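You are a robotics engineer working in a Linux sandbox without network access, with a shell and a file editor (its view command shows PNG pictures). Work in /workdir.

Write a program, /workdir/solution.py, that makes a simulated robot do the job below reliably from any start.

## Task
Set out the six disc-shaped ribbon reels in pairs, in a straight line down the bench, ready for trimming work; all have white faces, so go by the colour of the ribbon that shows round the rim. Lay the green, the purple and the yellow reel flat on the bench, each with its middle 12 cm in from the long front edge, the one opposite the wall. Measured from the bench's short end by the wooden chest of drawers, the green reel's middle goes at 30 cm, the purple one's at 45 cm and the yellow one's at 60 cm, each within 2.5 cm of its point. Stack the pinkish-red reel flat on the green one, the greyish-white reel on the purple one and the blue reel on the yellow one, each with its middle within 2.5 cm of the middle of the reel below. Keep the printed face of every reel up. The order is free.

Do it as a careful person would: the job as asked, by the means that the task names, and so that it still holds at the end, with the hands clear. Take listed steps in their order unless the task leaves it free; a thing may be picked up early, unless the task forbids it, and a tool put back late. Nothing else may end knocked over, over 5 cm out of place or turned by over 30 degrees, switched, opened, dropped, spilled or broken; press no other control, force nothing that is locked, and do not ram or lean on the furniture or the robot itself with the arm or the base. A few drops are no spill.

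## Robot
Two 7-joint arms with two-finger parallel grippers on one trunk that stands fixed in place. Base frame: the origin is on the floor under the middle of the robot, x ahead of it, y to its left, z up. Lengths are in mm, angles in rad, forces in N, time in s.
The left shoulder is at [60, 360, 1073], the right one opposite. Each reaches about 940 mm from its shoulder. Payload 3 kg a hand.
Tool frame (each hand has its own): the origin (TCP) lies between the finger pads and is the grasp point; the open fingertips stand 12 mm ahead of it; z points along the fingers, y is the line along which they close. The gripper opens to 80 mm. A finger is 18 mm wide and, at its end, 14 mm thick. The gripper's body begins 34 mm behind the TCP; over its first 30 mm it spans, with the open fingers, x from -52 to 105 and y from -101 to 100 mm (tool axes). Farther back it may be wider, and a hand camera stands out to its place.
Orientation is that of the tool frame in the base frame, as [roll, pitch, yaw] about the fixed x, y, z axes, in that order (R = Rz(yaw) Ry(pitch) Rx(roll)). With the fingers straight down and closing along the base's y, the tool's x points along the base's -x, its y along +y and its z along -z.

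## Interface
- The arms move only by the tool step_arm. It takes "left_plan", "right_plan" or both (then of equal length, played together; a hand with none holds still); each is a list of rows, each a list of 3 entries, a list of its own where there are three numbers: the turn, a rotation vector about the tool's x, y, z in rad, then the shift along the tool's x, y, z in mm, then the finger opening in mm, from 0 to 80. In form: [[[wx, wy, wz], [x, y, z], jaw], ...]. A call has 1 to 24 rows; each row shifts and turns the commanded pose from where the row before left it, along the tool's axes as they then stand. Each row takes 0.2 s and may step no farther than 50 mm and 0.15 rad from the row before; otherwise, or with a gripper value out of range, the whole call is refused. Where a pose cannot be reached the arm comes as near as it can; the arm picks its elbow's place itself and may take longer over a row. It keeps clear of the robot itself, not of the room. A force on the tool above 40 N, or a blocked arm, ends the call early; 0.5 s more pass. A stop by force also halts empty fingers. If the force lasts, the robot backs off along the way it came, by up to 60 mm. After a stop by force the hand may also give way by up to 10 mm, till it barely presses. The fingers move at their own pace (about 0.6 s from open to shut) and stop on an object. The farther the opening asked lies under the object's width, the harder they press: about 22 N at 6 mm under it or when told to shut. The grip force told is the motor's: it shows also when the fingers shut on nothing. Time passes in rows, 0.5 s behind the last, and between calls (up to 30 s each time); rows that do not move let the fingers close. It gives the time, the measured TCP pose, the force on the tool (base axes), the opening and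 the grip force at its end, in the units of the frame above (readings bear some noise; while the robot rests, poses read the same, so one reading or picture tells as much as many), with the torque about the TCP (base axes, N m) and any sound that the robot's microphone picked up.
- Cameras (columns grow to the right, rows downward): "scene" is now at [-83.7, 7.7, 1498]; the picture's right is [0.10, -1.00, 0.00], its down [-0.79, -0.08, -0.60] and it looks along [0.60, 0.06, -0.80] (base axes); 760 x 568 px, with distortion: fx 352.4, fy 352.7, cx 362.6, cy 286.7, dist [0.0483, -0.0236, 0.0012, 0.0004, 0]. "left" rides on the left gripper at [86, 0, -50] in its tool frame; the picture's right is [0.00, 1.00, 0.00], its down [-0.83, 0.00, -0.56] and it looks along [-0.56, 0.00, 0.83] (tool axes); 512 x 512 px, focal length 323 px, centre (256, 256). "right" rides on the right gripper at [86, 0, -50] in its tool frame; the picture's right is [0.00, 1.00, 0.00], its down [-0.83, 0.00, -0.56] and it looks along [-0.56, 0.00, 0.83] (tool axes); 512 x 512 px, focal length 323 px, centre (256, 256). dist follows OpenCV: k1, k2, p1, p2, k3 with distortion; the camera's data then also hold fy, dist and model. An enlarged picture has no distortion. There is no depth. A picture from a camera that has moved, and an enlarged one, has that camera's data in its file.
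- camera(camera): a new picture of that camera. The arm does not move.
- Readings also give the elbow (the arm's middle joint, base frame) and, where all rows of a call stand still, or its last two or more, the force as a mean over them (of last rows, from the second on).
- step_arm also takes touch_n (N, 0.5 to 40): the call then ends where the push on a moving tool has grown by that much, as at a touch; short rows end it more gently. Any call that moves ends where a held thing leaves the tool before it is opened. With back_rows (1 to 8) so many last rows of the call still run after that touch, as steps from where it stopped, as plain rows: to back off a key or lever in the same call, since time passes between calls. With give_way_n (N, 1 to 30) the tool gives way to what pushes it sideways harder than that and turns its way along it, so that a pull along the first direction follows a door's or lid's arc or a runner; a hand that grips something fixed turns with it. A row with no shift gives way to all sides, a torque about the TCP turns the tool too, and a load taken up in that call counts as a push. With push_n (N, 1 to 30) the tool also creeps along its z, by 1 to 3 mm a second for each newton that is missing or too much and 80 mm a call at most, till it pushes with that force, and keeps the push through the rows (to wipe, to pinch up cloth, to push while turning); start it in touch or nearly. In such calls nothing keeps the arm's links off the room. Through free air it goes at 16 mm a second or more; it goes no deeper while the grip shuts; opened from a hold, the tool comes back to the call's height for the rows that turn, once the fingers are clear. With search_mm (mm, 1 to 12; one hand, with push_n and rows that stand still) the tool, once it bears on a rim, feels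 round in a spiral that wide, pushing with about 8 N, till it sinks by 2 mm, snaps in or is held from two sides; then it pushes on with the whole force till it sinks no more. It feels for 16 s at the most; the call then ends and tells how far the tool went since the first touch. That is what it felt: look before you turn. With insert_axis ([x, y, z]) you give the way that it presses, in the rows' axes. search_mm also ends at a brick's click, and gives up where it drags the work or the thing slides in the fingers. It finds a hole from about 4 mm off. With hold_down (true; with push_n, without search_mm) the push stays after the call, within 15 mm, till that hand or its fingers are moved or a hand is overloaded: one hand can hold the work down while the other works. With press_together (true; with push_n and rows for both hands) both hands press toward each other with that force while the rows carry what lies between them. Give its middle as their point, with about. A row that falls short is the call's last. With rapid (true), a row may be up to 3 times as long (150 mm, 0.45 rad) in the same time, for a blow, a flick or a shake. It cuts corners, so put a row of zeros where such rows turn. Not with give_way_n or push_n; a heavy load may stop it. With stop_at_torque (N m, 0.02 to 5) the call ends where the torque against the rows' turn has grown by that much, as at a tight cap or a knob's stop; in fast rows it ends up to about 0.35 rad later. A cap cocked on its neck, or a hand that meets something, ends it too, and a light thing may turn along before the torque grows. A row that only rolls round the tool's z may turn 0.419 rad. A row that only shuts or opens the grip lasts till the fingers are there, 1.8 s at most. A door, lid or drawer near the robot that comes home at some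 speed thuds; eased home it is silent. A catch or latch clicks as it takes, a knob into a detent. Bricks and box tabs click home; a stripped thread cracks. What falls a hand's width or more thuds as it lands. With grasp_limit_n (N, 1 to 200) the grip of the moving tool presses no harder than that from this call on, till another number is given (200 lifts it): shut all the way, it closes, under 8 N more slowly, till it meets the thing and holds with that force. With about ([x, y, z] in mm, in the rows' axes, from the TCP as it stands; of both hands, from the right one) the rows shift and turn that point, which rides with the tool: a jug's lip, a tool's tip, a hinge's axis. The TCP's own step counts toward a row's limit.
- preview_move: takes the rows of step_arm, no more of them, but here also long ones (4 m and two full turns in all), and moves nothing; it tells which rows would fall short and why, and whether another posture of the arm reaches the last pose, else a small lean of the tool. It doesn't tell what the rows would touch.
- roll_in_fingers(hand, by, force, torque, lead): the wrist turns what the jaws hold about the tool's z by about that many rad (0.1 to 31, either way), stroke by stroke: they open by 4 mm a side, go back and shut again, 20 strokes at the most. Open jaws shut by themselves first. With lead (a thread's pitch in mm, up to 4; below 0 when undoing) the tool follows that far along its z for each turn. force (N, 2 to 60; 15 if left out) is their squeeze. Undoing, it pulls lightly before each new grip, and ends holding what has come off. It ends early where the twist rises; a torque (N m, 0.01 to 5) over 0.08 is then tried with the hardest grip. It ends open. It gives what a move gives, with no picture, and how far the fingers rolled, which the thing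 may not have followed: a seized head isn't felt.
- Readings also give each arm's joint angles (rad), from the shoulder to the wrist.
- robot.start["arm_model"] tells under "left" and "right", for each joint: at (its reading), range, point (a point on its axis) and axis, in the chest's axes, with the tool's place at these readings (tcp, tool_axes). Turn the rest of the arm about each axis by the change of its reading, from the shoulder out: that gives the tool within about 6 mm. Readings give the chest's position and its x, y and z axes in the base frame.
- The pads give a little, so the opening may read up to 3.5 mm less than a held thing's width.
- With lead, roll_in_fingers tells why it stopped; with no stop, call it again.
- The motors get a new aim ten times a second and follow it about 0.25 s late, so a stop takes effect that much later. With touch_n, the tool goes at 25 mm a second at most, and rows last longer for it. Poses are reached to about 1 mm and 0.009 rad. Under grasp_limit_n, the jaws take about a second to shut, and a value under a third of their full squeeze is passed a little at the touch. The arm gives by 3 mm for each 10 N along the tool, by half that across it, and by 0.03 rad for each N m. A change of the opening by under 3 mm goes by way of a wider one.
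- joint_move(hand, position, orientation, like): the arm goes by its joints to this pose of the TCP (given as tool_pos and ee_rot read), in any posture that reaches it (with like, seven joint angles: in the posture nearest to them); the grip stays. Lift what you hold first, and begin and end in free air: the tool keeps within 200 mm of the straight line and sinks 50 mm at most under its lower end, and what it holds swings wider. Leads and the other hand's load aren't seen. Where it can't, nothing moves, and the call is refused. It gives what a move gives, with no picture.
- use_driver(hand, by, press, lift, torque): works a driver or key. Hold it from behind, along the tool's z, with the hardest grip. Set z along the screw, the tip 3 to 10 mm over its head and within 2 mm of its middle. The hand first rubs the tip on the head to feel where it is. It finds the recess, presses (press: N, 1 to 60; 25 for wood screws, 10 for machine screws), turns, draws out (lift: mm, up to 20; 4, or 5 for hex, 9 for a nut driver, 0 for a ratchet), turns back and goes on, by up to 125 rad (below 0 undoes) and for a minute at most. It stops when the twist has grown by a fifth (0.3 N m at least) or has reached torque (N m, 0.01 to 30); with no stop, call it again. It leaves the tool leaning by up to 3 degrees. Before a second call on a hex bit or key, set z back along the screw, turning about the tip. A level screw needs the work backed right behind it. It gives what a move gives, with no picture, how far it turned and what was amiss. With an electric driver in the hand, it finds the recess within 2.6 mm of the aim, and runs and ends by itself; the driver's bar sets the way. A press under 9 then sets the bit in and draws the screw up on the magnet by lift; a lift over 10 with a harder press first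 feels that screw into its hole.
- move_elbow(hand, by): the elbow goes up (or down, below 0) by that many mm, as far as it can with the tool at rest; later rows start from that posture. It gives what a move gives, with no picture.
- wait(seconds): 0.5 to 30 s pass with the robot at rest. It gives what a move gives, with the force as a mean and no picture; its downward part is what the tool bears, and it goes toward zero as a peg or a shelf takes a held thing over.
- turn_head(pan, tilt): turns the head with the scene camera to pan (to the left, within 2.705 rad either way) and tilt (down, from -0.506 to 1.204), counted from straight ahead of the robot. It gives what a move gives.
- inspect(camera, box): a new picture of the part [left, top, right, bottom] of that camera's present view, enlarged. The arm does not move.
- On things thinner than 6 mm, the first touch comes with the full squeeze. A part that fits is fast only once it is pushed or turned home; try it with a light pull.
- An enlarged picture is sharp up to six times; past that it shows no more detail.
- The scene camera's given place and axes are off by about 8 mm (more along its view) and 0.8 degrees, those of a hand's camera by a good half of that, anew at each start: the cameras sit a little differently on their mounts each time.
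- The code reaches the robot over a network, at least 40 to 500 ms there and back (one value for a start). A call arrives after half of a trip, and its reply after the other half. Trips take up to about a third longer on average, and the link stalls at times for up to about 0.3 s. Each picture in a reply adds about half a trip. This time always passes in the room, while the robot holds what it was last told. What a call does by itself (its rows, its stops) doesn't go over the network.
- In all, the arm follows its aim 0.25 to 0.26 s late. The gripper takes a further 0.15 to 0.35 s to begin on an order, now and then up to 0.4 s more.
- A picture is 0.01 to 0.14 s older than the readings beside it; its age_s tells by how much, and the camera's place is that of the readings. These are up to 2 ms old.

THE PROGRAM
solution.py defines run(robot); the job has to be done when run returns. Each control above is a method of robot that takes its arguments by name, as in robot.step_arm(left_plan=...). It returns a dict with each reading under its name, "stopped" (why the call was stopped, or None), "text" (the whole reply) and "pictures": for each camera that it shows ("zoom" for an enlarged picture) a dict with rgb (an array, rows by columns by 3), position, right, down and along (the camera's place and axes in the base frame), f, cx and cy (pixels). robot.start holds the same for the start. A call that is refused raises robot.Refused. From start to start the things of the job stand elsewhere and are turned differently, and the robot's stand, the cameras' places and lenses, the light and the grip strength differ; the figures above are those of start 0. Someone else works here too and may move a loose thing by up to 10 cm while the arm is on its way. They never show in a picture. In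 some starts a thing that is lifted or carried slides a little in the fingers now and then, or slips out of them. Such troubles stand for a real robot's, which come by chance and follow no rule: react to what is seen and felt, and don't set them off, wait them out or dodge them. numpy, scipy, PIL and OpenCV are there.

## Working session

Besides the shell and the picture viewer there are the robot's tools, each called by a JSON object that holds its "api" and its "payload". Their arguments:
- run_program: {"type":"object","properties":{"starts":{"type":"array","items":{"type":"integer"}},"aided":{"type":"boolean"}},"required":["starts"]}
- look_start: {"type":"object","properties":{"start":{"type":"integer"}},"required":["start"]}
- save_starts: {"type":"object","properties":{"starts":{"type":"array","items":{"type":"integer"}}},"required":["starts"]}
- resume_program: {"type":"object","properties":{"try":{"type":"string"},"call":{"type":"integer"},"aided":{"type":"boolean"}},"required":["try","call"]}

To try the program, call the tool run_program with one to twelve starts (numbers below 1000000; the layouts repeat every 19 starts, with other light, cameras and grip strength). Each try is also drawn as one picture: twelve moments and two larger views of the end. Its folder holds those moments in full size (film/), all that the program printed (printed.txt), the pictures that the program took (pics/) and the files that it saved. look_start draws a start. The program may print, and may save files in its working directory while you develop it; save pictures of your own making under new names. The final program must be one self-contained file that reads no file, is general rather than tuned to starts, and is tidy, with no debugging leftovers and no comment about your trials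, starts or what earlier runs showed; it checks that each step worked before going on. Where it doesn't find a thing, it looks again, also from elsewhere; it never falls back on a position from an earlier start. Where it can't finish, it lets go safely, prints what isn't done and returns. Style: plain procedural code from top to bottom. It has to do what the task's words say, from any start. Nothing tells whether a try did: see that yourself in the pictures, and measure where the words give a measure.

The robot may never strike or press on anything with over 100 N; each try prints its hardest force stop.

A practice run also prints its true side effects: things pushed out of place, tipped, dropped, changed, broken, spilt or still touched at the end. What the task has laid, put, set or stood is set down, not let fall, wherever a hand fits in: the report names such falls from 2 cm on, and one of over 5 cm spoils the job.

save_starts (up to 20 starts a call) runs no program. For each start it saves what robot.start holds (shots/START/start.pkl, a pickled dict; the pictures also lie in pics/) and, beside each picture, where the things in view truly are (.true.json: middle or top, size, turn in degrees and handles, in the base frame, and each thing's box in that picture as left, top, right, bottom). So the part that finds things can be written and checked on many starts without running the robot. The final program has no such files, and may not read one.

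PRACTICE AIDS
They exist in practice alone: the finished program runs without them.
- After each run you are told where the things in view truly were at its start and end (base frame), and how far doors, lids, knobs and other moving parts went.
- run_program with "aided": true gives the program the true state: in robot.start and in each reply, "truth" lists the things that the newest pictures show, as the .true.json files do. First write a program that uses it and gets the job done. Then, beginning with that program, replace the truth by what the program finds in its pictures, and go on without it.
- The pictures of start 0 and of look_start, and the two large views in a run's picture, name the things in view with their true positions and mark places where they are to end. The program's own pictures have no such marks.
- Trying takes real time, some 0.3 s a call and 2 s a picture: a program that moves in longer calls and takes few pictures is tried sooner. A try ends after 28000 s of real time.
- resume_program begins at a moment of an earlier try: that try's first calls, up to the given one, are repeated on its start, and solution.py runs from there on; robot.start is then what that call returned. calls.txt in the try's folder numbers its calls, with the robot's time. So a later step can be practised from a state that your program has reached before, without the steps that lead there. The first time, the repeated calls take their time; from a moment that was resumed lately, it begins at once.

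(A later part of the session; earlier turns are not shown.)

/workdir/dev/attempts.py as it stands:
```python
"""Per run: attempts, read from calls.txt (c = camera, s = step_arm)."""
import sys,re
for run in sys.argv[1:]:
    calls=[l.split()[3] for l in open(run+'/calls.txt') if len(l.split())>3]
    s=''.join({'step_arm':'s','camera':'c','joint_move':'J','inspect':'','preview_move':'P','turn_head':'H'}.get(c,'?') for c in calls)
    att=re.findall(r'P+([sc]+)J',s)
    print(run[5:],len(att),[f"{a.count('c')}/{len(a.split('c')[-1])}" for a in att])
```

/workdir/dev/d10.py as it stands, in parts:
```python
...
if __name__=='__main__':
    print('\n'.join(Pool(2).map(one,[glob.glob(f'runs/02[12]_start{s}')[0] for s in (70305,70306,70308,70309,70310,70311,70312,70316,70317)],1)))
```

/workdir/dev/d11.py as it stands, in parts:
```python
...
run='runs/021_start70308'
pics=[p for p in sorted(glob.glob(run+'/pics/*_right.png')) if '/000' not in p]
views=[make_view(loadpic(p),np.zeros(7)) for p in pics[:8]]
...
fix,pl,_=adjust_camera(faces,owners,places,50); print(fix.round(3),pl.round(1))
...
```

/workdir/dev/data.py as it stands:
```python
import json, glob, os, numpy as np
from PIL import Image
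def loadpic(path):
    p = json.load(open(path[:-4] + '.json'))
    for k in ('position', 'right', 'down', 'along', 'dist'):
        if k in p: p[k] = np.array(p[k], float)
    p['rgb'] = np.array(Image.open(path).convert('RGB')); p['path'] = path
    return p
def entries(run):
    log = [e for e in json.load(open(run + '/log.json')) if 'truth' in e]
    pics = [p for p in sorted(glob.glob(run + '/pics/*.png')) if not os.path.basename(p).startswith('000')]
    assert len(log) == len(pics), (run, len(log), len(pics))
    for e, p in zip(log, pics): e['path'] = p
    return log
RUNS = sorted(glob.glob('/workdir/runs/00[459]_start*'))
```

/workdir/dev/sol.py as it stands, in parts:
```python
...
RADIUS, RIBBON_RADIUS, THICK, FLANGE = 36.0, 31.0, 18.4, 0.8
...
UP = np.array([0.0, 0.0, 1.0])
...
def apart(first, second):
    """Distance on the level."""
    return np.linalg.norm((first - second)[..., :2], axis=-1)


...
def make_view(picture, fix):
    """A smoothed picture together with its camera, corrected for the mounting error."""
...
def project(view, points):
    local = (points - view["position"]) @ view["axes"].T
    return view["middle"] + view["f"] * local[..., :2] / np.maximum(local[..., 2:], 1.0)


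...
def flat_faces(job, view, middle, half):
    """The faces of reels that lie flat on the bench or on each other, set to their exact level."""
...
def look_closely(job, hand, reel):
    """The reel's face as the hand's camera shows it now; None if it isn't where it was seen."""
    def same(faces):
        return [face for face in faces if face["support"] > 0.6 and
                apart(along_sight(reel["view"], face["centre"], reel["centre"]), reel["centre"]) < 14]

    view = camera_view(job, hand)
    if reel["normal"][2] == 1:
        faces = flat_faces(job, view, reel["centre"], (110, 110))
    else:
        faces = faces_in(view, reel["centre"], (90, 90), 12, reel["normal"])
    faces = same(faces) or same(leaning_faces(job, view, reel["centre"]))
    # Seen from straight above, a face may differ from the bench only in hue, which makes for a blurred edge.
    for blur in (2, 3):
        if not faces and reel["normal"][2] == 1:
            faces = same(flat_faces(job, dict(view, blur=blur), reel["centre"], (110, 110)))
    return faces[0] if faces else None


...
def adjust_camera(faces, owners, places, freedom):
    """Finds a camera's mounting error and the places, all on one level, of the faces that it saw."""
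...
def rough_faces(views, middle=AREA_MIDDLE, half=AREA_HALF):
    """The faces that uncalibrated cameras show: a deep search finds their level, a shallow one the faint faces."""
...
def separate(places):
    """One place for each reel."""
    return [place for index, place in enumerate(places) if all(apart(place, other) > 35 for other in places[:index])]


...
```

```bash
cd /workdir && python3 - <<'E'
p='/workdir/dev/sol.py'
s=open(p).read()
a='''            faces = same(flat_faces(job, dict(view, blur=blur), reel["centre"], (110, 110)))
'''
b='''            blurred = flat_faces(job, dict(view, blur=blur), reel["centre"], (110, 110))
            faces = [face for face in same(blurred) if abs(face["centre"][2] - reel["centre"][2]) < 4]
'''
assert s.count(a)==1
open(p,'w').write(s.replace(a,b))
E
cat >> dev/d11.py <<'E'
job=SimpleNamespace(bench=pl[0][2]-THICK); sol.camera_view=lambda job,hand: view
for c in (mid, mid+[0,70,0], mid+[-60,0,0]):
    f=look_closely(job,'right',{'centre':c,'normal':UP,'view':views[0]}); print(c.round(), f and (f['centre'].round(1),f['support']))
E
OMP_NUM_THREADS=1 python3 dev/d11.py | tail -3; grep -n -A22 "^def look_closely" dev/sol.py; awk 'length>120' dev/sol.py; cp dev/sol.py solution.py
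```

```text
[810.  20. 798.] (array([810.9,  19.8, 798. ]), np.float64(0.9027777777777778))
[810.  90. 798.] None
[750.  20. 798.] None
509:def look_closely(job, hand, reel):
510-    """The reel's face as the hand's camera shows it now; None if it isn't where it was seen."""
511-    def same(faces):
512-        return [face for face in faces if face["support"] > 0.6 and
513-                apart(along_sight(reel["view"], face["centre"], reel["centre"]), reel["centre"]) < 14]
514-
515-    view = camera_view(job, hand)
516-    if reel["normal"][2] == 1:
517-        faces = flat_faces(job, view, reel["centre"], (110, 110))
518-    else:
519-        faces = faces_in(view, reel["centre"], (90, 90), 12, reel["normal"])
520-    faces = same(faces) or same(leaning_faces(job, view, reel["centre"]))
521-    # Seen from straight above, a face may differ from the bench only in hue, which makes for a blurred edge.
522-    for blur in (2, 3):
523-        if not faces and reel["normal"][2] == 1:
524-            blurred = flat_faces(job, dict(view, blur=blur), reel["centre"], (110, 110))
525-            faces = [face for face in same(blurred) if abs(face["centre"][2] - reel["centre"][2]) < 4]
526-    return faces[0] if faces else None
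527-
528-
529-# ---------------------------------------------------------------- measuring cameras and bench
530-
531-def adjust_camera(faces, owners, places, freedom):
```

{"api": "run_program", "payload": {"starts": [95008,95018,95000,95007,95010,95014,95001,95011,95004,95013,95016,95012]}}

```text
start 95008: the program ran to its end; ended at 384 s after 214 calls; force stops 0; side effects: none; picture: runs/023_start95008/film.png
truly, at the start (base frame, mm): ribbon reel middle [666.0, -347.0, 789.0], turned -12.0 degrees; bench front strip top [720.0, 400.0, 780.0], turned -90.0 degrees; ribbon reel middle [658.0, 245.0, 789.0], turned 21.0 degrees; ribbon reel middle [810.0, 200.0, 789.0], turned -90.0 degrees; ribbon reel middle [810.0, 20.0, 789.0], turned -90.0 degrees; ribbon reel middle [684.0, 368.0, 789.0], turned 63.0 degrees; ribbon reel middle [830.0, 354.0, 789.0], turned -139.0 degrees; iron heat dial middle [905.0, -300.0, 865.0], turned to 0.0 degrees (shut 0.0, open 270.0); iron middle [905.0, -285.0, 862.0], turned -90.0 degrees; silicone iron rest middle [905.0, -276.0, 783.0], turned -90.0 degrees
truly, at the end (base frame, mm): ribbon reel middle [707.0, -197.0, 789.0], turned 0.0 degrees; bench front strip top [720.0, 400.0, 780.0], turned -90.0 degrees; ribbon reel middle [708.0, -49.0, 789.0], turned 0.0 degrees; ribbon reel middle [705.0, 103.0, 789.0], turned -100.0 degrees; ribbon reel middle [709.0, -196.0, 808.0], turned -115.0 degrees; ribbon reel middle [708.0, -48.0, 808.0], turned 29.0 degrees; ribbon reel middle [703.0, 104.0, 808.0], turned -161.0 degrees
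truly, parts that move: iron heat dial turns from 0 (shut) to 270 (open) degrees: 0 at the start, 0 to 0 on the way, 0 at the end; front machine stitch dial turns from 0 (shut) to 180 (open) degrees: 0 at the start, 0 to 0 on the way, 0 at the end; front machine stitch length dial turns from 0 (shut) to 120 (open) degrees: 40 at the start, 40 to 40 on the way, 40 at the end; front machine reverse lever slides from 0 (shut) to 13 (open) mm: -0 at the start, -0 to -0 on the way, -0 at the end; sewing pedal turns from 0 (shut) to 10 (open) degrees: -0 at the start, -0 to -0 on the way, -0 at the end; front machine power switch turns from 0 (shut) to 24 (open) degrees: -0 at the start, -0 to -0 on the way, -0 at the end; front machine handwheel turns from 0 (shut) to 360 (open) degrees: -0 at the start, -0 to -0 on the way, -0 at the end; tweezers leg turns from 0 (shut) to 3 (open) degrees: -0 at the start, -0 to -0 on the way, -0 at the end
Done: all three pairs are in place.

start 95018: the program ran to its end; ended at 513 s after 225 calls; force stops 0; side effects: none; picture: runs/023_start95018/film.png
truly, at the start (base frame, mm): ribbon reel middle [686.0, -413.0, 789.0], turned -168.0 degrees; bench front strip top [720.0, 400.0, 780.0], turned -90.0 degrees; ribbon reel middle [662.0, 213.0, 789.0], turned -161.0 degrees; ribbon reel middle [835.0, 182.0, 789.0], turned -95.0 degrees; ribbon reel middle [810.0, 20.0, 789.0], turned -90.0 degrees; ribbon reel middle [686.0, 336.0, 789.0], turned 85.0 degrees; ribbon reel middle [826.0, 326.0, 789.0], turned 161.0 degrees; iron heat dial middle [905.0, -300.0, 865.0], turned to 0.0 degrees (shut 0.0, open 270.0); iron middle [905.0, -285.0, 862.0], turned -90.0 degrees; silicone iron rest middle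 [905.0, -276.0, 783.0], turned -90.0 degrees
truly, at the end (base frame, mm): ribbon reel middle [710.0, -202.0, 789.0], turned -153.0 degrees; bench front strip top [720.0, 400.0, 780.0], turned -90.0 degrees; ribbon reel middle [709.0, -48.0, 789.0], turned -180.0 degrees; ribbon reel middle [709.0, 101.0, 789.0], turned -103.0 degrees; ribbon reel middle [711.0, -202.0, 808.0], turned -115.0 degrees; ribbon reel middle [710.0, -47.0, 808.0], turned 56.0 degrees; ribbon reel middle [708.0, 102.0, 808.0], turned 146.0 degrees
truly, parts that move: iron heat dial turns from 0 (shut) to 270 (open) degrees: 0 at the start, 0 to 0 on the way, 0 at the end; front machine stitch dial turns from 0 (shut) to 180 (open) degrees: 0 at the start, 0 to 0 on the way, 0 at the end; front machine stitch length dial turns from 0 (shut) to 120 (open) degrees: 40 at the start, 40 to 40 on the way, 40 at the end; front machine reverse lever slides from 0 (shut) to 13 (open) mm: -0 at the start, -0 to -0 on the way, -0 at the end; sewing pedal turns from 0 (shut) to 10 (open) degrees: -0 at the start, -0 to -0 on the way, -0 at the end; front machine power switch turns from 0 (shut) to 24 (open) degrees: -0 at the start, -0 to -0 on the way, -0 at the end; front machine handwheel turns from 0 (shut) to 360 (open) degrees: -0 at the start, -0 to -0 on the way, -0 at the end; tweezers leg turns from 0 (shut) to 3 (open) degrees: -0 at the start, -0 to -0 on the way, -0 at the end
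Done: all three pairs are in place.

start 95000: the program ran to its end; ended at 382 s after 209 calls; force stops 0; side effects: none; picture: runs/023_start95000/film.png
truly, at the start (base frame, mm): ribbon reel middle [671.0, -103.0, 789.0], turned -142.0 degrees; bench front strip top [720.0, 400.0, 780.0], turned -90.0 degrees; ribbon reel middle [670.0, 230.0, 789.0], turned -90.0 degrees; ribbon reel middle [801.0, 214.0, 789.0], turned -28.0 degrees; ribbon reel middle [810.0, 20.0, 789.0], turned -90.0 degrees; ribbon reel middle [685.0, 330.0, 789.0], turned 52.0 degrees; ribbon reel middle [830.0, 324.0, 789.0], turned 86.0 degrees
truly, at the end (base frame, mm): ribbon reel middle [710.0, -196.0, 789.0], turned -151.0 degrees; bench front strip top [720.0, 400.0, 780.0], turned -90.0 degrees; ribbon reel middle [712.0, -50.0, 789.0], turned -81.0 degrees; ribbon reel middle [710.0, 105.0, 789.0], turned -38.0 degrees; ribbon reel middle [710.0, -195.0, 808.0], turned -90.0 degrees; ribbon reel middle [713.0, -50.0, 808.0], turned 23.0 degrees; ribbon reel middle [711.0, 105.0, 808.0], turned 67.0 degrees
truly, parts that move: front machine stitch dial turns from 0 (shut) to 180 (open) degrees: 0 at the start, 0 to 0 on the way, 0 at the end; front machine stitch length dial turns from 0 (shut) to 120 (open) degrees: 40 at the start, 40 to 40 on the way, 40 at the end; front machine reverse lever slides from 0 (shut) to 13 (open) mm: -0 at the start, -0 to -0 on the way, -0 at the end; sewing pedal turns from 0 (shut) to 10 (open) degrees: -0 at the start, -0 to -0 on the way, -0 at the end; front machine power switch turns from 0 (shut) to 24 (open) degrees: -0 at the start, -0 to -0 on the way, -0 at the end; front machine handwheel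 turns from 0 (shut) to 360 (open) degrees: -0 at the start, -0 to -0 on the way, -0 at the end; tweezers leg turns from 0 (shut) to 3 (open) degrees: -0 at the start, -0 to -0 on the way, -0 at the end; front machine bobbin cover slides from 0 (shut) to 32 (open) mm: 0 at the start, 0 to 0 on the way, 0 at the end
Done: all three pairs are in place.

start 95007: the program ran to its end; ended at 387 s after 209 calls; force stops 0; side effects: none; picture: runs/023_start95007/film.png
truly, at the start (base frame, mm): ribbon reel middle [729.0, -173.0, 789.0], turned 116.0 degrees; bench front strip top [770.0, 350.0, 780.0], turned -90.0 degrees; ribbon reel middle [720.0, 180.0, 789.0], turned -90.0 degrees; ribbon reel middle [870.0, 140.0, 789.0], turned 11.0 degrees; ribbon reel middle [860.0, -30.0, 789.0], turned -90.0 degrees; ribbon reel middle [737.0, 286.0, 789.0], turned -45.0 degrees; ribbon reel middle [882.0, 268.0, 789.0], turned 67.0 degrees
truly, at the end (base frame, mm): ribbon reel middle [760.0, -249.0, 789.0], turned 109.0 degrees; bench front strip top [770.0, 350.0, 780.0], turned -90.0 degrees; ribbon reel middle [761.0, -100.0, 789.0], turned -128.0 degrees; ribbon reel middle [757.0, 52.0, 789.0], turned 22.0 degrees; ribbon reel middle [758.0, -250.0, 808.0], turned -143.0 degrees; ribbon reel middle [763.0, -103.0, 808.0], turned -108.0 degrees; ribbon reel middle [755.0, 50.0, 808.0], turned 50.0 degrees
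truly, parts that move: front machine stitch dial turns from 0 (shut) to 180 (open) degrees: 0 at the start, 0 to 0 on the way, 0 at the end; front machine stitch length dial turns from 0 (shut) to 120 (open) degrees: 40 at the start, 40 to 40 on the way, 40 at the end; front machine reverse lever slides from 0 (shut) to 13 (open) mm: -0 at the start, -0 to -0 on the way, -0 at the end; sewing pedal turns from 0 (shut) to 10 (open) degrees: -0 at the start, -0 to -0 on the way, -0 at the end; front machine power switch turns from 0 (shut) to 24 (open) degrees: -0 at the start, -0 to -0 on the way, -0 at the end; tweezers leg turns from 0 (shut) to 3 (open) degrees: -0 at the start, -0 to -0 on the way, -0 at the end; front machine handwheel turns from 0 (shut) to 360 (open) degrees: -0 at the start, -0 to -0 on the way, -0 at the end; front machine tension dial turns from 0 (shut) to 200 (open) degrees: 80 at the start, 80 to 80 on the way, 80 at the end
Done: all three pairs are in place.

start 95010: the program ran to its end; ended at 364 s after 208 calls; force stops 0; side effects: none; picture: runs/023_start95010/film.png
truly, at the start (base frame, mm): ribbon reel middle [737.0, -295.0, 789.0], turned -161.0 degrees; bench front strip top [770.0, 350.0, 780.0], turned -90.0 degrees; ribbon reel middle [720.0, 180.0, 789.0], turned -90.0 degrees; ribbon reel middle [837.0, 164.0, 789.0], turned 110.0 degrees; ribbon reel middle [860.0, -30.0, 789.0], turned -90.0 degrees; ribbon reel middle [717.0, 280.0, 789.0], turned -95.0 degrees; ribbon reel middle [881.0, 268.0, 789.0], turned -165.0 degrees
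truly, at the end (base frame, mm): ribbon reel middle [759.0, -248.0, 789.0], turned -157.0 degrees; bench front strip top [770.0, 350.0, 780.0], turned -90.0 degrees; ribbon reel middle [759.0, -97.0, 789.0], turned -138.0 degrees; ribbon reel middle [759.0, 53.0, 789.0], turned 100.0 degrees; ribbon reel middle [757.0, -246.0, 808.0], turned -143.0 degrees; ribbon reel middle [761.0, -97.0, 808.0], turned -120.0 degrees; ribbon reel middle [760.0, 53.0, 808.0], turned 177.0 degrees
truly, parts that move: front machine stitch dial turns from 0 (shut) to 180 (open) degrees: 0 at the start, 0 to 0 on the way, 0 at the end; front machine stitch length dial turns from 0 (shut) to 120 (open) degrees: 40 at the start, 40 to 40 on the way, 40 at the end; front machine reverse lever slides from 0 (shut) to 13 (open) mm: -0 at the start, -0 to -0 on the way, -0 at the end; sewing pedal turns from 0 (shut) to 10 (open) degrees: -0 at the start, -0 to -0 on the way, -0 at the end; front machine power switch turns from 0 (shut) to 24 (open) degrees: -0 at the start, -0 to -0 on the way, -0 at the end; tweezers leg turns from 0 (shut) to 3 (open) degrees: -0 at the start, -0 to -0 on the way, -0 at the end; front machine bobbin cover slides from 0 (shut) to 32 (open) mm: 0 at the start, 0 to 0 on the way, 0 at the end; front machine tension dial turns from 0 (shut) to 200 (open) degrees: 80 at the start, 80 to 80 on the way, 80 at the end
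Done: all three pairs are in place.

start 95014: the program ran to its end; ended at 339 s after 192 calls; force stops 0; side effects: none; picture: runs/023_start95014/film.png
truly, at the start (base frame, mm): ribbon reel middle [690.0, -232.0, 789.0], turned 121.0 degrees; bench front strip top [720.0, 400.0, 780.0], turned -90.0 degrees; ribbon reel middle [701.0, 225.0, 789.0], turned 134.0 degrees; ribbon reel middle [810.0, 200.0, 789.0], turned -90.0 degrees; ribbon reel middle [810.0, 20.0, 789.0], turned -90.0 degrees; ribbon reel middle [666.0, 338.0, 789.0], turned 20.0 degrees; ribbon reel middle [775.0, 342.0, 789.0], turned -168.0 degrees; iron heat dial middle [905.0, -300.0, 865.0], turned to 0.0 degrees (shut 0.0, open 270.0); iron middle [905.0, -285.0, 862.0], turned -90.0 degrees; silicone iron rest middle [905.0, -276.0, 783.0], turned -90.0 degrees
truly, at the end (base frame, mm): ribbon reel middle [710.0, -195.0, 789.0], turned 124.0 degrees; bench front strip top [720.0, 400.0, 780.0], turned -90.0 degrees; ribbon reel middle [707.0, -47.0, 789.0], turned 114.0 degrees; ribbon reel middle [709.0, 102.0, 789.0], turned -100.0 degrees; ribbon reel middle [711.0, -196.0, 808.0], turned -113.0 degrees; ribbon reel middle [706.0, -47.0, 808.0], turned -10.0 degrees; ribbon reel middle [709.0, 101.0, 808.0], turned 172.0 degrees
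truly, parts that move: iron heat dial turns from 0 (shut) to 270 (open) degrees: 0 at the start, 0 to 0 on the way, 0 at the end; sewing pedal turns from 0 (shut) to 10 (open) degrees: -0 at the start, -0 to -0 on the way, -0 at the end; front machine stitch dial turns from 0 (shut) to 180 (open) degrees: 0 at the start, 0 to 0 on the way, 0 at the end; front machine stitch length dial turns from 0 (shut) to 120 (open) degrees: 40 at the start, 40 to 40 on the way, 40 at the end; front machine reverse lever slides from 0 (shut) to 13 (open) mm: -0 at the start, -0 to -0 on the way, -0 at the end; front machine power switch turns from 0 (shut) to 24 (open) degrees: -0 at the start, -0 to -0 on the way, -0 at the end; tweezers leg turns from 0 (shut) to 3 (open) degrees: -0 at the start, -0 to -0 on the way, -0 at the end; front machine bobbin winder slides from 0 (shut) to 10 (open) mm: 0 at the start, 0 to 0 on the way, 0 at the end
Done: all three pairs are in place.

start 95001: the program ran to its end; ended at 384 s after 211 calls; force stops 0; side effects: none; picture: runs/023_start95001/film.png
truly, at the start (base frame, mm): ribbon reel middle [707.0, -269.0, 789.0], turned -150.0 degrees; bench front strip top [770.0, 400.0, 780.0], turned -90.0 degrees; ribbon reel middle [720.0, 230.0, 789.0], turned -90.0 degrees; ribbon reel middle [860.0, 200.0, 789.0], turned -90.0 degrees; ribbon reel middle [860.0, 20.0, 789.0], turned -90.0 degrees; ribbon reel middle [745.0, 354.0, 789.0], turned -81.0 degrees; ribbon reel middle [882.0, 314.0, 789.0], turned -94.0 degrees; iron heat dial middle [955.0, -300.0, 865.0], turned to 0.0 degrees (shut 0.0, open 270.0); iron middle [955.0, -285.0, 862.0], turned -90.0 degrees; silicone iron rest middle [955.0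, -276.0, 783.0], turned -90.0 degrees
truly, at the end (base frame, mm): ribbon reel middle [759.0, -200.0, 789.0], turned -145.0 degrees; bench front strip top [770.0, 400.0, 780.0], turned -90.0 degrees; ribbon reel middle [760.0, -49.0, 789.0], turned -109.0 degrees; ribbon reel middle [757.0, 100.0, 789.0], turned -99.0 degrees; ribbon reel middle [760.0, -203.0, 808.0], turned -142.0 degrees; ribbon reel middle [759.0, -49.0, 808.0], turned -108.0 degrees; ribbon reel middle [757.0, 98.0, 808.0], turned -111.0 degrees
truly, parts that move: iron heat dial turns from 0 (shut) to 270 (open) degrees: 0 at the start, 0 to 0 on the way, 0 at the end; front machine stitch dial turns from 0 (shut) to 180 (open) degrees: 0 at the start, 0 to 0 on the way, 0 at the end; front machine stitch length dial turns from 0 (shut) to 120 (open) degrees: 40 at the start, 40 to 40 on the way, 40 at the end; front machine reverse lever slides from 0 (shut) to 13 (open) mm: -0 at the start, -0 to -0 on the way, -0 at the end; sewing pedal turns from 0 (shut) to 10 (open) degrees: -0 at the start, -0 to -0 on the way, -0 at the end; front machine power switch turns from 0 (shut) to 24 (open) degrees: -0 at the start, -0 to -0 on the way, -0 at the end; front machine handwheel turns from 0 (shut) to 360 (open) degrees: -0 at the start, -0 to -0 on the way, -0 at the end; tweezers leg turns from 0 (shut) to 3 (open) degrees: -0 at the start, -0 to -0 on the way, -0 at the end
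Done: all three pairs are in place.

start 95011: the program ran to its end; ended at 403 s after 234 calls; force stops 0; side effects: none; picture: runs/023_start95011/film.png
truly, at the start (base frame, mm): ribbon reel middle [753.0, -429.0, 789.0], turned -70.0 degrees; bench front strip top [770.0, 400.0, 780.0], turned -90.0 degrees; ribbon reel middle [720.0, 230.0, 789.0], turned -90.0 degrees; ribbon reel middle [859.0, 186.0, 789.0], turned 19.0 degrees; ribbon reel middle [860.0, 20.0, 789.0], turned -90.0 degrees; ribbon reel middle [753.0, 337.0, 789.0], turned -22.0 degrees; ribbon reel middle [894.0, 341.0, 789.0], turned -48.0 degrees
truly, at the end (base frame, mm): ribbon reel middle [760.0, -198.0, 789.0], turned -55.0 degrees; bench front strip top [770.0, 400.0, 780.0], turned -90.0 degrees; ribbon reel middle [761.0, -51.0, 789.0], turned -109.0 degrees; ribbon reel middle [756.0, 100.0, 789.0], turned 12.0 degrees; ribbon reel middle [758.0, -197.0, 808.0], turned -142.0 degrees; ribbon reel middle [761.0, -50.0, 808.0], turned -50.0 degrees; ribbon reel middle [756.0, 101.0, 808.0], turned -67.0 degrees
truly, parts that move: front machine stitch dial turns from 0 (shut) to 180 (open) degrees: 0 at the start, 0 to 0 on the way, 0 at the end; front machine stitch length dial turns from 0 (shut) to 120 (open) degrees: 40 at the start, 40 to 40 on the way, 40 at the end; front machine reverse lever slides from 0 (shut) to 13 (open) mm: -0 at the start, -0 to -0 on the way, -0 at the end; sewing pedal turns from 0 (shut) to 10 (open) degrees: -0 at the start, -0 to -0 on the way, -0 at the end; front machine power switch turns from 0 (shut) to 24 (open) degrees: -0 at the start, -0 to -0 on the way, -0 at the end; front machine handwheel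 turns from 0 (shut) to 360 (open) degrees: -0 at the start, -0 to -0 on the way, -0 at the end; tweezers leg turns from 0 (shut) to 3 (open) degrees: -0 at the start, -0 to -0 on the way, -0 at the end; iron heat dial turns from 0 (shut) to 270 (open) degrees: 0 at the start, 0 to 0 on the way, 0 at the end
Done: all three pairs are in place.

start 95004: the program ran to its end; ended at 416 s after 186 calls; force stops 0; side effects: none; picture: runs/023_start95004/film.png
truly, at the start (base frame, mm): ribbon reel middle [669.0, -362.0, 789.0], turned -96.0 degrees; bench front strip top [720.0, 400.0, 780.0], turned -90.0 degrees; ribbon reel middle [679.0, 249.0, 789.0], turned -152.0 degrees; ribbon reel middle [810.0, 200.0, 789.0], turned -90.0 degrees; ribbon reel middle [810.0, 20.0, 789.0], turned -90.0 degrees; ribbon reel middle [688.0, 394.0, 789.0], turned -135.0 degrees; ribbon reel middle [797.0, 362.0, 789.0], turned 173.0 degrees; iron heat dial middle [905.0, -300.0, 865.0], turned to 0.0 degrees (shut 0.0, open 270.0); front machine stitch dial middle [996.0, 242.0, 1010.0], turned to 0.0 degrees (shut 0.0, open 180.0); front machine stitch length dial middle [996.0, 242.0, 944.0], turned to 40.0 degrees (shut 0.0, open 120.0); iron middle [905.0, -285.0, 862.0], turned -90.0 degrees; front machine reverse lever middle [995.0, 242.0, 890.0], slid to -0.0 (shut 0.0, open 13.0)
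truly, at the end (base frame, mm): ribbon reel middle [705.0, -192.0, 789.0], turned -82.0 degrees; bench front strip top [720.0, 400.0, 780.0], turned -90.0 degrees; ribbon reel middle [708.0, -47.0, 789.0], turned -175.0 degrees; ribbon reel middle [709.0, 105.0, 789.0], turned -100.0 degrees; ribbon reel middle [705.0, -191.0, 808.0], turned -112.0 degrees; ribbon reel middle [708.0, -47.0, 808.0], turned -170.0 degrees; ribbon reel middle [709.0, 105.0, 808.0], turned 151.0 degrees
truly, parts that move: iron heat dial turns from 0 (shut) to 270 (open) degrees: 0 at the start, 0 to 0 on the way, 0 at the end; front machine stitch dial turns from 0 (shut) to 180 (open) degrees: 0 at the start, 0 to 0 on the way, 0 at the end; front machine stitch length dial turns from 0 (shut) to 120 (open) degrees: 40 at the start, 40 to 40 on the way, 40 at the end; front machine reverse lever slides from 0 (shut) to 13 (open) mm: -0 at the start, -0 to -0 on the way, -0 at the end; sewing pedal turns from 0 (shut) to 10 (open) degrees: -0 at the start, -0 to -0 on the way, -0 at the end; front machine power switch turns from 0 (shut) to 24 (open) degrees: -0 at the start, -0 to -0 on the way, -0 at the end; front machine handwheel turns from 0 (shut) to 360 (open) degrees: -0 at the start, -0 to -0 on the way, -0 at the end; front machine bobbin winder slides from 0 (shut) to 10 (open) mm: 0 at the start, 0 to 0 on the way, 0 at the end
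Done: all three pairs are in place.

start 95013: the program ran to its end; ended at 368 s after 188 calls; force stops 0; side effects: none; picture: runs/023_start95013/film.png
truly, at the start (base frame, mm): ribbon reel middle [717.0, -281.0, 789.0], turned -145.0 degrees; bench front strip top [770.0, 350.0, 780.0], turned -90.0 degrees; ribbon reel middle [736.0, 167.0, 789.0], turned 89.0 degrees; ribbon reel middle [860.0, 150.0, 789.0], turned -90.0 degrees; ribbon reel middle [860.0, -1.0, 789.0], turned 70.0 degrees; ribbon reel middle [730.0, 300.0, 789.0], turned -90.0 degrees; ribbon reel middle [837.0, 268.0, 789.0], turned -108.0 degrees; iron heat dial middle [955.0, -350.0, 865.0], turned to 0.0 degrees (shut 0.0, open 270.0); iron middle [955.0, -335.0, 862.0], turned -90.0 degrees; silicone iron rest middle [955.0, -326.0, 783.0], turned -90.0 degrees; sewing pedal middle [971.0, -30.0, 810.0], turned to -0.0 degrees (shut 0.0, open 10.0); front machine stitch dial middle [1046.0, 192.0, 1010.0], turned to 0.0 degrees (shut 0.0, open 180.0); front machine stitch length dial middle [1046.0, 192.0, 944.0], turned to 40.0 degrees (shut 0.0, open 120.0); front machine reverse lever middle [1045.0, 192.0, 890.0], slid to -0.0 (shut 0.0, open 13.0); foot control middle [980.0, -30.0, 791.0], turned -90.0 degrees
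truly, at the end (base frame, mm): ribbon reel middle [759.0, -249.0, 789.0], turned -143.0 degrees; bench front strip top [770.0, 350.0, 780.0], turned -90.0 degrees; ribbon reel middle [761.0, -99.0, 789.0], turned 42.0 degrees; ribbon reel middle [761.0, 51.0, 789.0], turned -109.0 degrees; ribbon reel middle [759.0, -248.0, 808.0], turned 25.0 degrees; ribbon reel middle [761.0, -97.0, 808.0], turned -118.0 degrees; ribbon reel middle [761.0, 53.0, 808.0], turned -125.0 degrees
truly, parts that move: iron heat dial turns from 0 (shut) to 270 (open) degrees: 0 at the start, 0 to 0 on the way, 0 at the end; sewing pedal turns from 0 (shut) to 10 (open) degrees: -0 at the start, -0 to -0 on the way, -0 at the end; front machine stitch dial turns from 0 (shut) to 180 (open) degrees: 0 at the start, 0 to 0 on the way, 0 at the end; front machine stitch length dial turns from 0 (shut) to 120 (open) degrees: 40 at the start, 40 to 40 on the way, 40 at the end; front machine reverse lever slides from 0 (shut) to 13 (open) mm: -0 at the start, -0 to -0 on the way, -0 at the end; tweezers leg turns from 0 (shut) to 3 (open) degrees: -0 at the start, -0 to -0 on the way, -0 at the end; front machine handwheel turns from 0 (shut) to 360 (open) degrees: -0 at the start, -0 to -0 on the way, -0 at the end; front machine tension dial turns from 0 (shut) to 200 (open) degrees: 80 at the start, 80 to 80 on the way, 80 at the end
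Done: all three pairs are in place.

start 95016: the program ran to its end; ended at 347 s after 187 calls; force stops 0; side effects: none; picture: runs/023_start95016/film.png
truly, at the start (base frame, mm): ribbon reel middle [789.0, -235.0, 789.0], turned 17.0 degrees; bench front strip top [770.0, 450.0, 780.0], turned -90.0 degrees; ribbon reel middle [750.0, 266.0, 789.0], turned 129.0 degrees; ribbon reel middle [860.0, 250.0, 789.0], turned -90.0 degrees; ribbon reel middle [861.0, 1.0, 789.0], turned -6.0 degrees; ribbon reel middle [745.0, 420.0, 789.0], turned 90.0 degrees; ribbon reel middle [860.0, 380.0, 789.0], turned -90.0 degrees; iron heat dial middle [955.0, -250.0, 865.0], turned to 0.0 degrees (shut 0.0, open 270.0)
truly, at the end (base frame, mm): ribbon reel middle [757.0, -147.0, 789.0], turned 24.0 degrees; bench front strip top [770.0, 450.0, 780.0], turned -90.0 degrees; ribbon reel middle [759.0, 2.0, 789.0], turned 110.0 degrees; ribbon reel middle [758.0, 151.0, 789.0], turned -99.0 degrees; ribbon reel middle [758.0, -147.0, 808.0], turned -53.0 degrees; ribbon reel middle [759.0, 2.0, 808.0], turned 58.0 degrees; ribbon reel middle [759.0, 152.0, 808.0], turned -108.0 degrees
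truly, parts that move: iron heat dial turns from 0 (shut) to 270 (open) degrees: 0 at the start, 0 to 0 on the way, 0 at the end; front machine stitch dial turns from 0 (shut) to 180 (open) degrees: 0 at the start, 0 to 0 on the way, 0 at the end; front machine stitch length dial turns from 0 (shut) to 120 (open) degrees: 40 at the start, 40 to 40 on the way, 40 at the end; front machine reverse lever slides from 0 (shut) to 13 (open) mm: -0 at the start, -0 to -0 on the way, -0 at the end; tweezers leg turns from 0 (shut) to 3 (open) degrees: -0 at the start, -0 to -0 on the way, -0 at the end; sewing pedal turns from 0 (shut) to 10 (open) degrees: -0 at the start, -0 to -0 on the way, -0 at the end; front machine bobbin cover slides from 0 (shut) to 32 (open) mm: 0 at the start, 0 to 0 on the way, 0 at the end; front machine tension dial turns from 0 (shut) to 200 (open) degrees: 80 at the start, 80 to 80 on the way, 80 at the end
Done: all three pairs are in place.

start 95012: the program ran to its end; ended at 408 s after 209 calls; force stops 0; side effects: none; picture: runs/023_start95012/film.png
truly, at the start (base frame, mm): ribbon reel middle [632.0, -279.0, 789.0], turned -142.0 degrees; bench front strip top [670.0, 350.0, 780.0], turned -90.0 degrees; ribbon reel middle [620.0, 180.0, 789.0], turned -90.0 degrees; ribbon reel middle [741.0, 161.0, 789.0], turned -87.0 degrees; ribbon reel middle [743.0, -109.0, 789.0], turned 90.0 degrees; ribbon reel middle [655.0, 295.0, 789.0], turned -53.0 degrees; ribbon reel middle [774.0, 269.0, 789.0], turned 81.0 degrees; iron heat dial middle [855.0, -350.0, 865.0], turned to 0.0 degrees (shut 0.0, open 270.0); iron middle [855.0, -335.0, 862.0], turned -90.0 degrees; silicone iron rest middle [855.0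, -326.0, 783.0], turned -90.0 degrees; front machine stitch dial middle [946.0, 192.0, 1010.0], turned to 0.0 degrees (shut 0.0, open 180.0); front machine stitch length dial middle [946.0, 192.0, 944.0], turned to 40.0 degrees (shut 0.0, open 120.0); front machine reverse lever middle [945.0, 192.0, 890.0], slid to -0.0 (shut 0.0, open 13.0)
truly, at the end (base frame, mm): ribbon reel middle [659.0, -247.0, 789.0], turned -139.0 degrees; bench front strip top [670.0, 350.0, 780.0], turned -90.0 degrees; ribbon reel middle [660.0, -98.0, 789.0], turned 24.0 degrees; ribbon reel middle [660.0, 53.0, 789.0], turned -98.0 degrees; ribbon reel middle [661.0, -246.0, 808.0], turned 111.0 degrees; ribbon reel middle [662.0, -97.0, 808.0], turned -85.0 degrees; ribbon reel middle [661.0, 54.0, 808.0], turned 61.0 degrees
truly, parts that move: iron heat dial turns from 0 (shut) to 270 (open) degrees: 0 at the start, 0 to 0 on the way, 0 at the end; front machine stitch dial turns from 0 (shut) to 180 (open) degrees: 0 at the start, 0 to 0 on the way, 0 at the end; front machine stitch length dial turns from 0 (shut) to 120 (open) degrees: 40 at the start, 40 to 40 on the way, 40 at the end; front machine reverse lever slides from 0 (shut) to 13 (open) mm: -0 at the start, -0 to -0 on the way, -0 at the end; sewing pedal turns from 0 (shut) to 10 (open) degrees: -0 at the start, -0 to -0 on the way, -0 at the end; front machine power switch turns from 0 (shut) to 24 (open) degrees: -0 at the start, -0 to -0 on the way, -0 at the end; front machine handwheel turns from 0 (shut) to 360 (open) degrees: -0 at the start, -0 to -0 on the way, -0 at the end; tweezers leg turns from 0 (shut) to 3 (open) degrees: -0 at the start, -0 to -0 on the way, -0 at the end
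Done: all three pairs are in place.
```

```bash
cd /workdir && python3 dev/attempts.py runs/023_*; cmp solution.py runs/023_start95012/solution.py && echo same; sed -i "s#for s in (70305.*)\],1#for s in sys.argv[1:]],1#; s#02\[12\]_start#02[123]_start#" dev/d10.py; OMP_NUM_THREADS=1 python3 dev/d10.py 95008 95018 95000 95007 95010 95001 95011 95012; python3 - <<'E'
import glob,sys,numpy as np
sys.path.insert(0,'dev')
from data import loadpic
from PIL import Image, ImageDraw
import sol
front={0:590,1:640,2:590,3:540,4:590,5:590,6:590,7:640,8:590,9:590,10:640,11:640,12:540,13:640,14:590,15:540,16:640,17:540,18:590}
end={0:-500,1:-500,2:-450,3:-450,4:-500,5:-500,6:-500,7:-550,8:-500,9:-500,10:-550,11:-500,12:-550,13:-550,14:-500,15:-500,16:-450,17:-450,18:-500}
runs=sorted(glob.glob('runs/023_*'))
W=Image.new('RGB',(3*560,4*170))
for k,r in enumerate(runs):
    i=int(r[-5:])%19
    p=loadpic(sorted(glob.glob(r+'/pics/*_zoom.png'))[-2]); v=sol.make_view(p,np.zeros(7))
    c=np.array([front[i]+120,end[i]+450,805.]); q=sol.project(v,np.array([c+[0,225,0],c-[0,225,0],c]))
    w=abs(q[1,0]-q[0,0]); h=w*170/560
    im=Image.fromarray(p['rgb']).crop((q[2,0]-w/2,q[2,1]-h/2,q[2,0]+w/2,q[2,1]+h/2)).resize((560,170),Image.LANCZOS)
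    ImageDraw.Draw(im).text((4,4),r[-5:],fill=(255,0,0)); W.paste(im,(560*(k%3),170*(k//3)))
W.save('dev/ends2.png')
E
```

```text
023_start95000 7 ['2/12', '1/5', '2/11', '2/11', '2/12', '2/11', '2/12']
023_start95001 7 ['2/12', '2/12', '2/12', '2/7', '2/11', '2/12', '2/12']
023_start95004 6 ['2/11', '2/11', '2/10', '2/11', '2/11', '2/11']
023_start95007 7 ['2/12', '2/13', '2/13', '1/4', '2/13', '2/11', '2/12']
023_start95008 7 ['2/12', '2/8', '2/11', '2/10', '2/11', '2/11', '2/12']
023_start95010 7 ['2/11', '2/11', '2/12', '2/7', '2/11', '2/10', '2/11']
023_start95011 6 ['2/11', '2/13', '2/10', '2/13', '2/11', '2/13']
023_start95012 7 ['2/11', '2/11', '1/4', '2/12', '2/11', '2/12', '2/11']
023_start95013 6 ['2/11', '2/12', '2/11', '2/12', '2/11', '2/10']
023_start95014 6 ['2/12', '2/11', '2/11', '2/10', '2/13', '2/11']
023_start95016 6 ['2/11', '2/11', '2/10', '2/11', '2/12', '2/11']
023_start95018 8 ['2/7', '2/11', '1/5', '2/11', '2/12', '2/12', '2/11', '2/13']
same
95008
  2/12 [[675, -340]]->[[715, -192]]
  2/8 []->[]
  2/11 [[715, -192], [815, 25]]->[[738, -196]]
  2/10 [[664, 245]]->[[715, -46]]
  2/11 [[715, -46], [689, 366]]->[[736, -45]]
  2/11 [[816, 201]]->[[711, 105]]
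  2/12 [[711, 105], [835, 353]]->[[730, 108]]
95018
  2/7 []->[]
  2/11 [[707, -439]]->[[731, -224]]
  1/5 [[833, 2]]->[[818, 52]]
  2/11 [[731, -224], [818, 52]]->[[753, -229]]
  2/12 [[681, 199]]->[[729, -67]]
  2/12 [[705, 322], [729, -67]]->[[752, -68]]
  2/11 [[858, 166]]->[[729, 85]]
  2/13 [[729, 85], [848, 312]]->[[750, 88]]
95000
  2/12 [[675, -103]]->[[716, -197]]
  1/5 [[816, 22]]->[[782, -20]]
  2/11 [[716, -197], [782, -20]]->[[737, -201]]
  2/11 [[673, 236]]->[[717, -49]]
  2/12 [[717, -49], [688, 337]]->[[740, -51]]
  2/11 [[806, 220]]->[[714, 109]]
  2/12 [[714, 109], [835, 331]]->[[736, 111]]
95007
  2/12 [[729, -186]]->[[761, -262]]
  2/13 [[761, -262], [855, -43]]->[[781, -269]]
  2/13 [[714, 165]]->[[759, -112]]
  1/4 [[729, 269]]->[[769, 297]]
  2/13 [[759, -112], [769, 297]]->[[784, -118]]
  2/11 [[862, 125]]->[[752, 38]]
  2/12 [[752, 38], [871, 251]]->[[773, 38]]
95010
  2/11 [[723, -307]]->[[744, -260]]
  2/11 [[744, -260], [839, -43]]->[[764, -264]]
  2/12 [[700, 164]]->[[741, -110]]
  2/7 []->[]
  2/11 [[741, -110], [697, 266]]->[[765, -112]]
  2/10 [[814, 148]]->[[739, 39]]
  2/11 [[739, 39], [855, 250]]->[[762, 41]]
95001
  2/12 [[697, -257]]->[[749, -189]]
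  2/12 [[749, -189], [850, 31]]->[[772, -197]]
  2/12 [[711, 239]]->[[749, -38]]
  2/7 [[737, 364]]->[[737, 358]]
  2/11 [[749, -38], [737, 358]]->[[771, -40]]
  2/12 [[851, 210]]->[[748, 110]]
  2/12 [[748, 110], [873, 324]]->[[769, 111]]
95011
  2/11 [[690, -413]]->[[750, -212]]
  2/13 [[750, -212], [846, 3]]->[[771, -216]]
  2/10 [[708, 210]]->[[750, -66]]
  2/13 [[750, -66], [740, 315]]->[[773, -66]]
  2/11 [[843, 166]]->[[745, 83]]
  2/13 [[745, 83], [875, 317]]->[[766, 87]]
95012
  2/11 [[629, -277]]->[[654, -246]]
  2/11 [[654, -246], [736, -108]]->[[677, -251]]
  1/4 [[613, 178]]->[[656, 208]]
  2/12 [[656, 208]]->[[655, -97]]
  2/11 [[655, -97], [647, 293]]->[[676, -99]]
  2/12 [[732, 160]]->[[653, 53]]
  2/11 [[653, 53], [764, 267]]->[[673, 55]]
```

View /workdir/dev/ends2.png

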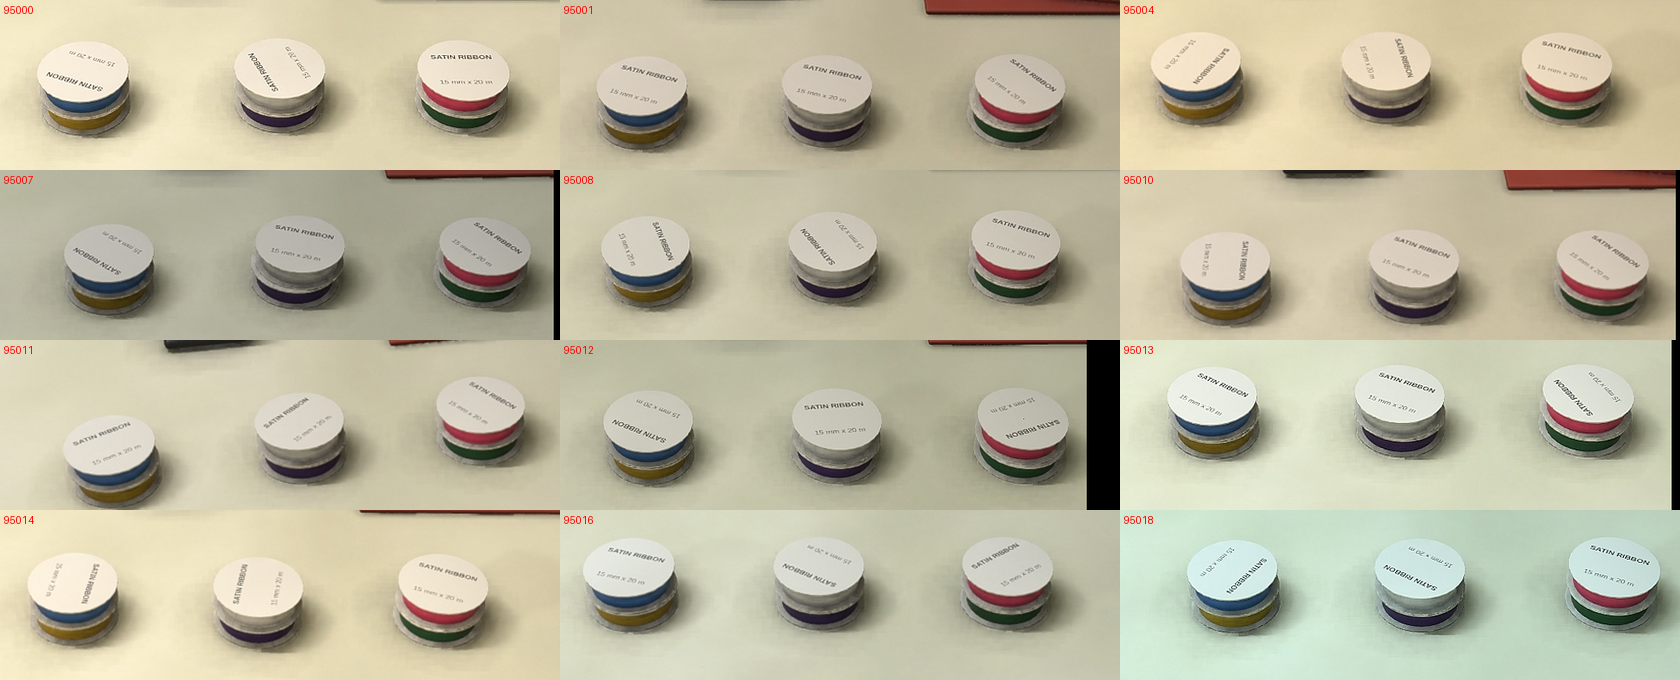

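```bash
cd /workdir && awk '{printf "%s", ($4=="step_arm"?"s":($4=="camera"?"c":($4=="inspect"?"i":($4=="joint_move"?"J":($4=="turn_head"?" H":" P")))))}' runs/023_start95011/calls.txt | cut -c1-150; echo; awk '{printf "%s", ($4=="step_arm"?"s":($4=="camera"?"c":($4=="inspect"?"i":($4=="joint_move"?"J":($4=="turn_head"?" H":" P")))))}' runs/023_start95014/calls.txt | cut -c1-110; echo; ls runs/023_start95011/pics | grep png | head -50 | tr '\n' ' '
```

```text
sJsJ HciiiscscscscscscscscsJscscscscscscscscsJ HciiiscscscscscscscscsJscscscscscscscscsJiiiiiiiii PsscsscsssssssssssJiii PssscsscsssssssssssssJiii Pss

sJsJ HciiiscscscscscscscscsJscscscscscscscscsJiiiiiiiii PsscssscssssssssssssJiii PssscsscsssssssssssJiii Psscs

000_left.png 000_right.png 000_scene.png 007_scene.png 008_zoom.png 009_zoom.png 010_zoom.png 013_left.png 015_left.png 017_left.png 020_left.png 022_left.png 025_left.png 027_left.png 030_left.png 035_right.png 037_right.png 039_right.png 042_right.png 044_right.png 047_right.png 049_right.png 052_right.png 057_scene.png 058_zoom.png 059_zoom.png 060_zoom.png 063_left.png 065_left.png 067_left.png 070_left.png 072_left.png 075_left.png 077_left.png 079_left.png 085_right.png 087_right.png 089_right.png 092_right.png 094_right.png 096_right.png 099_right.png 101_right.png 105_zoom.png 106_zoom.png 107_zoom.png 108_zoom.png 110_zoom.png 111_zoom.png 112_zoom.png 
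```

```bash
cd /workdir && cat > dev/d12.py <<'E'
import sys, glob; sys.path.insert(0,'/workdir/dev')
import sol, numpy as np
from sol import *
from data import loadpic
from PIL import Image
run='runs/023_start95011'
pics=[p for p in sorted(glob.glob(run+'/pics/*_right.png')) if '/000' not in p]
for ps in (pics[:8],pics[8:16]):
    views=[make_view(loadpic(p),np.zeros(7)) for p in ps]
    F=rough_faces(views,np.array([753,-429,798.]),(230,230))
    print([( [v is f['view'] for v in views].index(True),f['centre'].round().tolist(),round(f['support'],2)) for f in F])
    faces=[f for f in F if f['support']>0.8]
    places=np.array(separate([f['centre'] for f in faces])); owners=[apart(places,f['centre']).argmin() for f in faces]
    fix,pl,fits=adjust_camera(faces,owners,places,50); print(fix.round(3),pl.round(1),fits)
W=Image.new('RGB',(4*384,2*384))
for i,p in enumerate(pics[:8]): W.paste(Image.open(p).resize((384,384)),(384*(i%4),384*(i//4)))
W.save('dev/cal95011.png')
E
OMP_NUM_THREADS=1 python3 dev/d12.py
```

```text
[(0, [758.0, -428.0, 798.0], np.float64(1.0)), (1, [758.0, -427.0, 798.0], np.float64(0.85)), (2, [756.0, -424.0, 798.0], np.float64(0.89)), (7, [700.0, -397.0, 798.0], np.float64(0.97))]
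[-2.837 -1.166 -2.282  0.004  0.009 -0.005 -0.204] [[ 753.9 -427.7  800. ]
 [ 696.8 -398.6  800. ]] [ True  True  True  True]
[(0, [700.0, -398.0, 799.0], np.float64(1.0)), (1, [701.0, -397.0, 799.0], np.float64(0.97)), (2, [698.0, -394.0, 799.0], np.float64(0.81)), (3, [699.0, -392.0, 799.0], np.float64(1.0)), (4, [701.0, -397.0, 799.0], np.float64(0.93)), (5, [700.0, -401.0, 799.0], np.float64(1.0)), (6, [699.0, -400.0, 799.0], np.float64(1.0)), (7, [700.0, -398.0, 799.0], np.float64(0.97))]
[-1.576e+00 -2.988e+00 -8.370e-01  3.000e-03  4.000e-03 -2.000e-03
 -3.350e-01] [[ 696.3 -397.8  798.1]] [ True  True  True  True  True  True  True  True]
```

View /workdir/dev/cal95011.png

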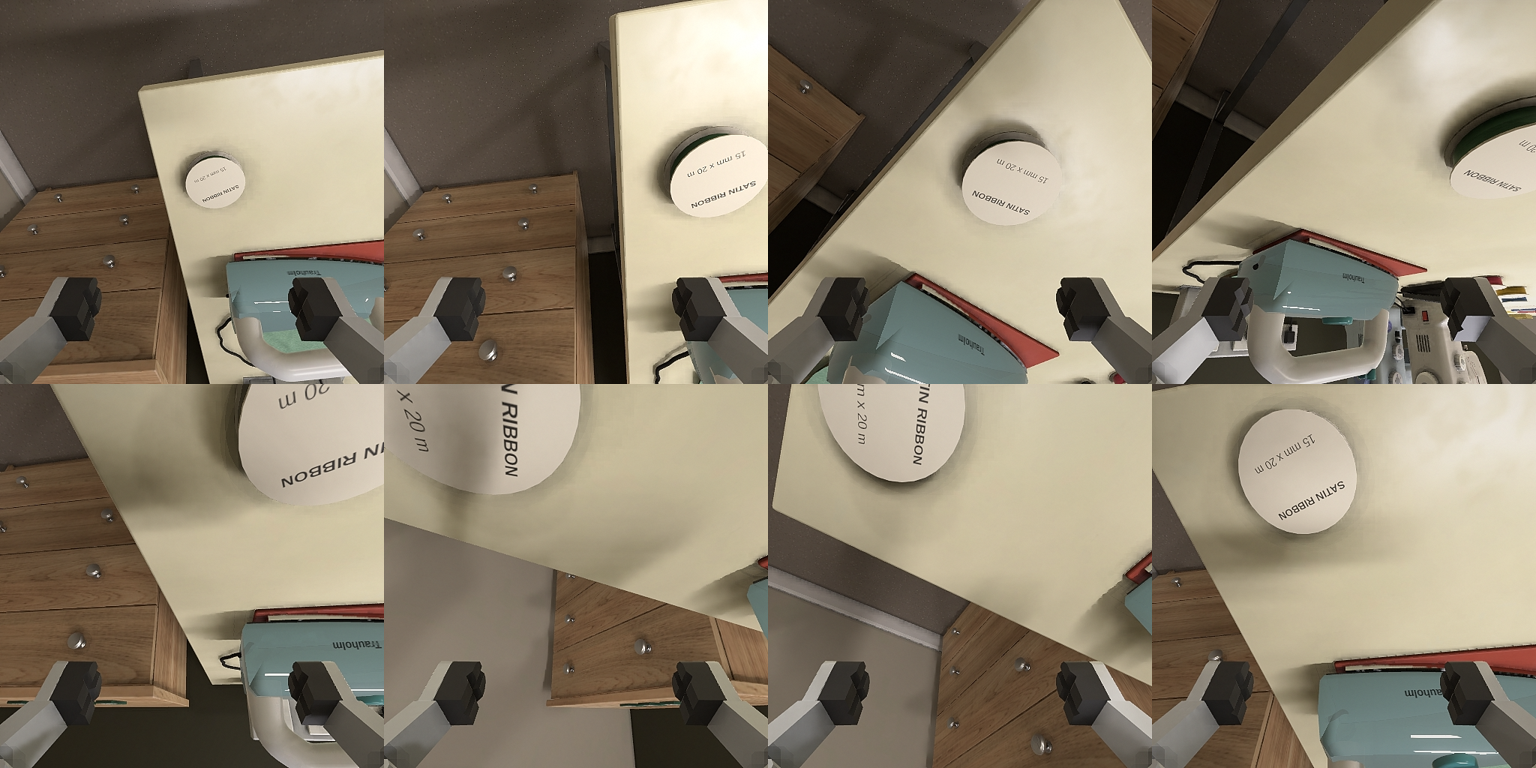

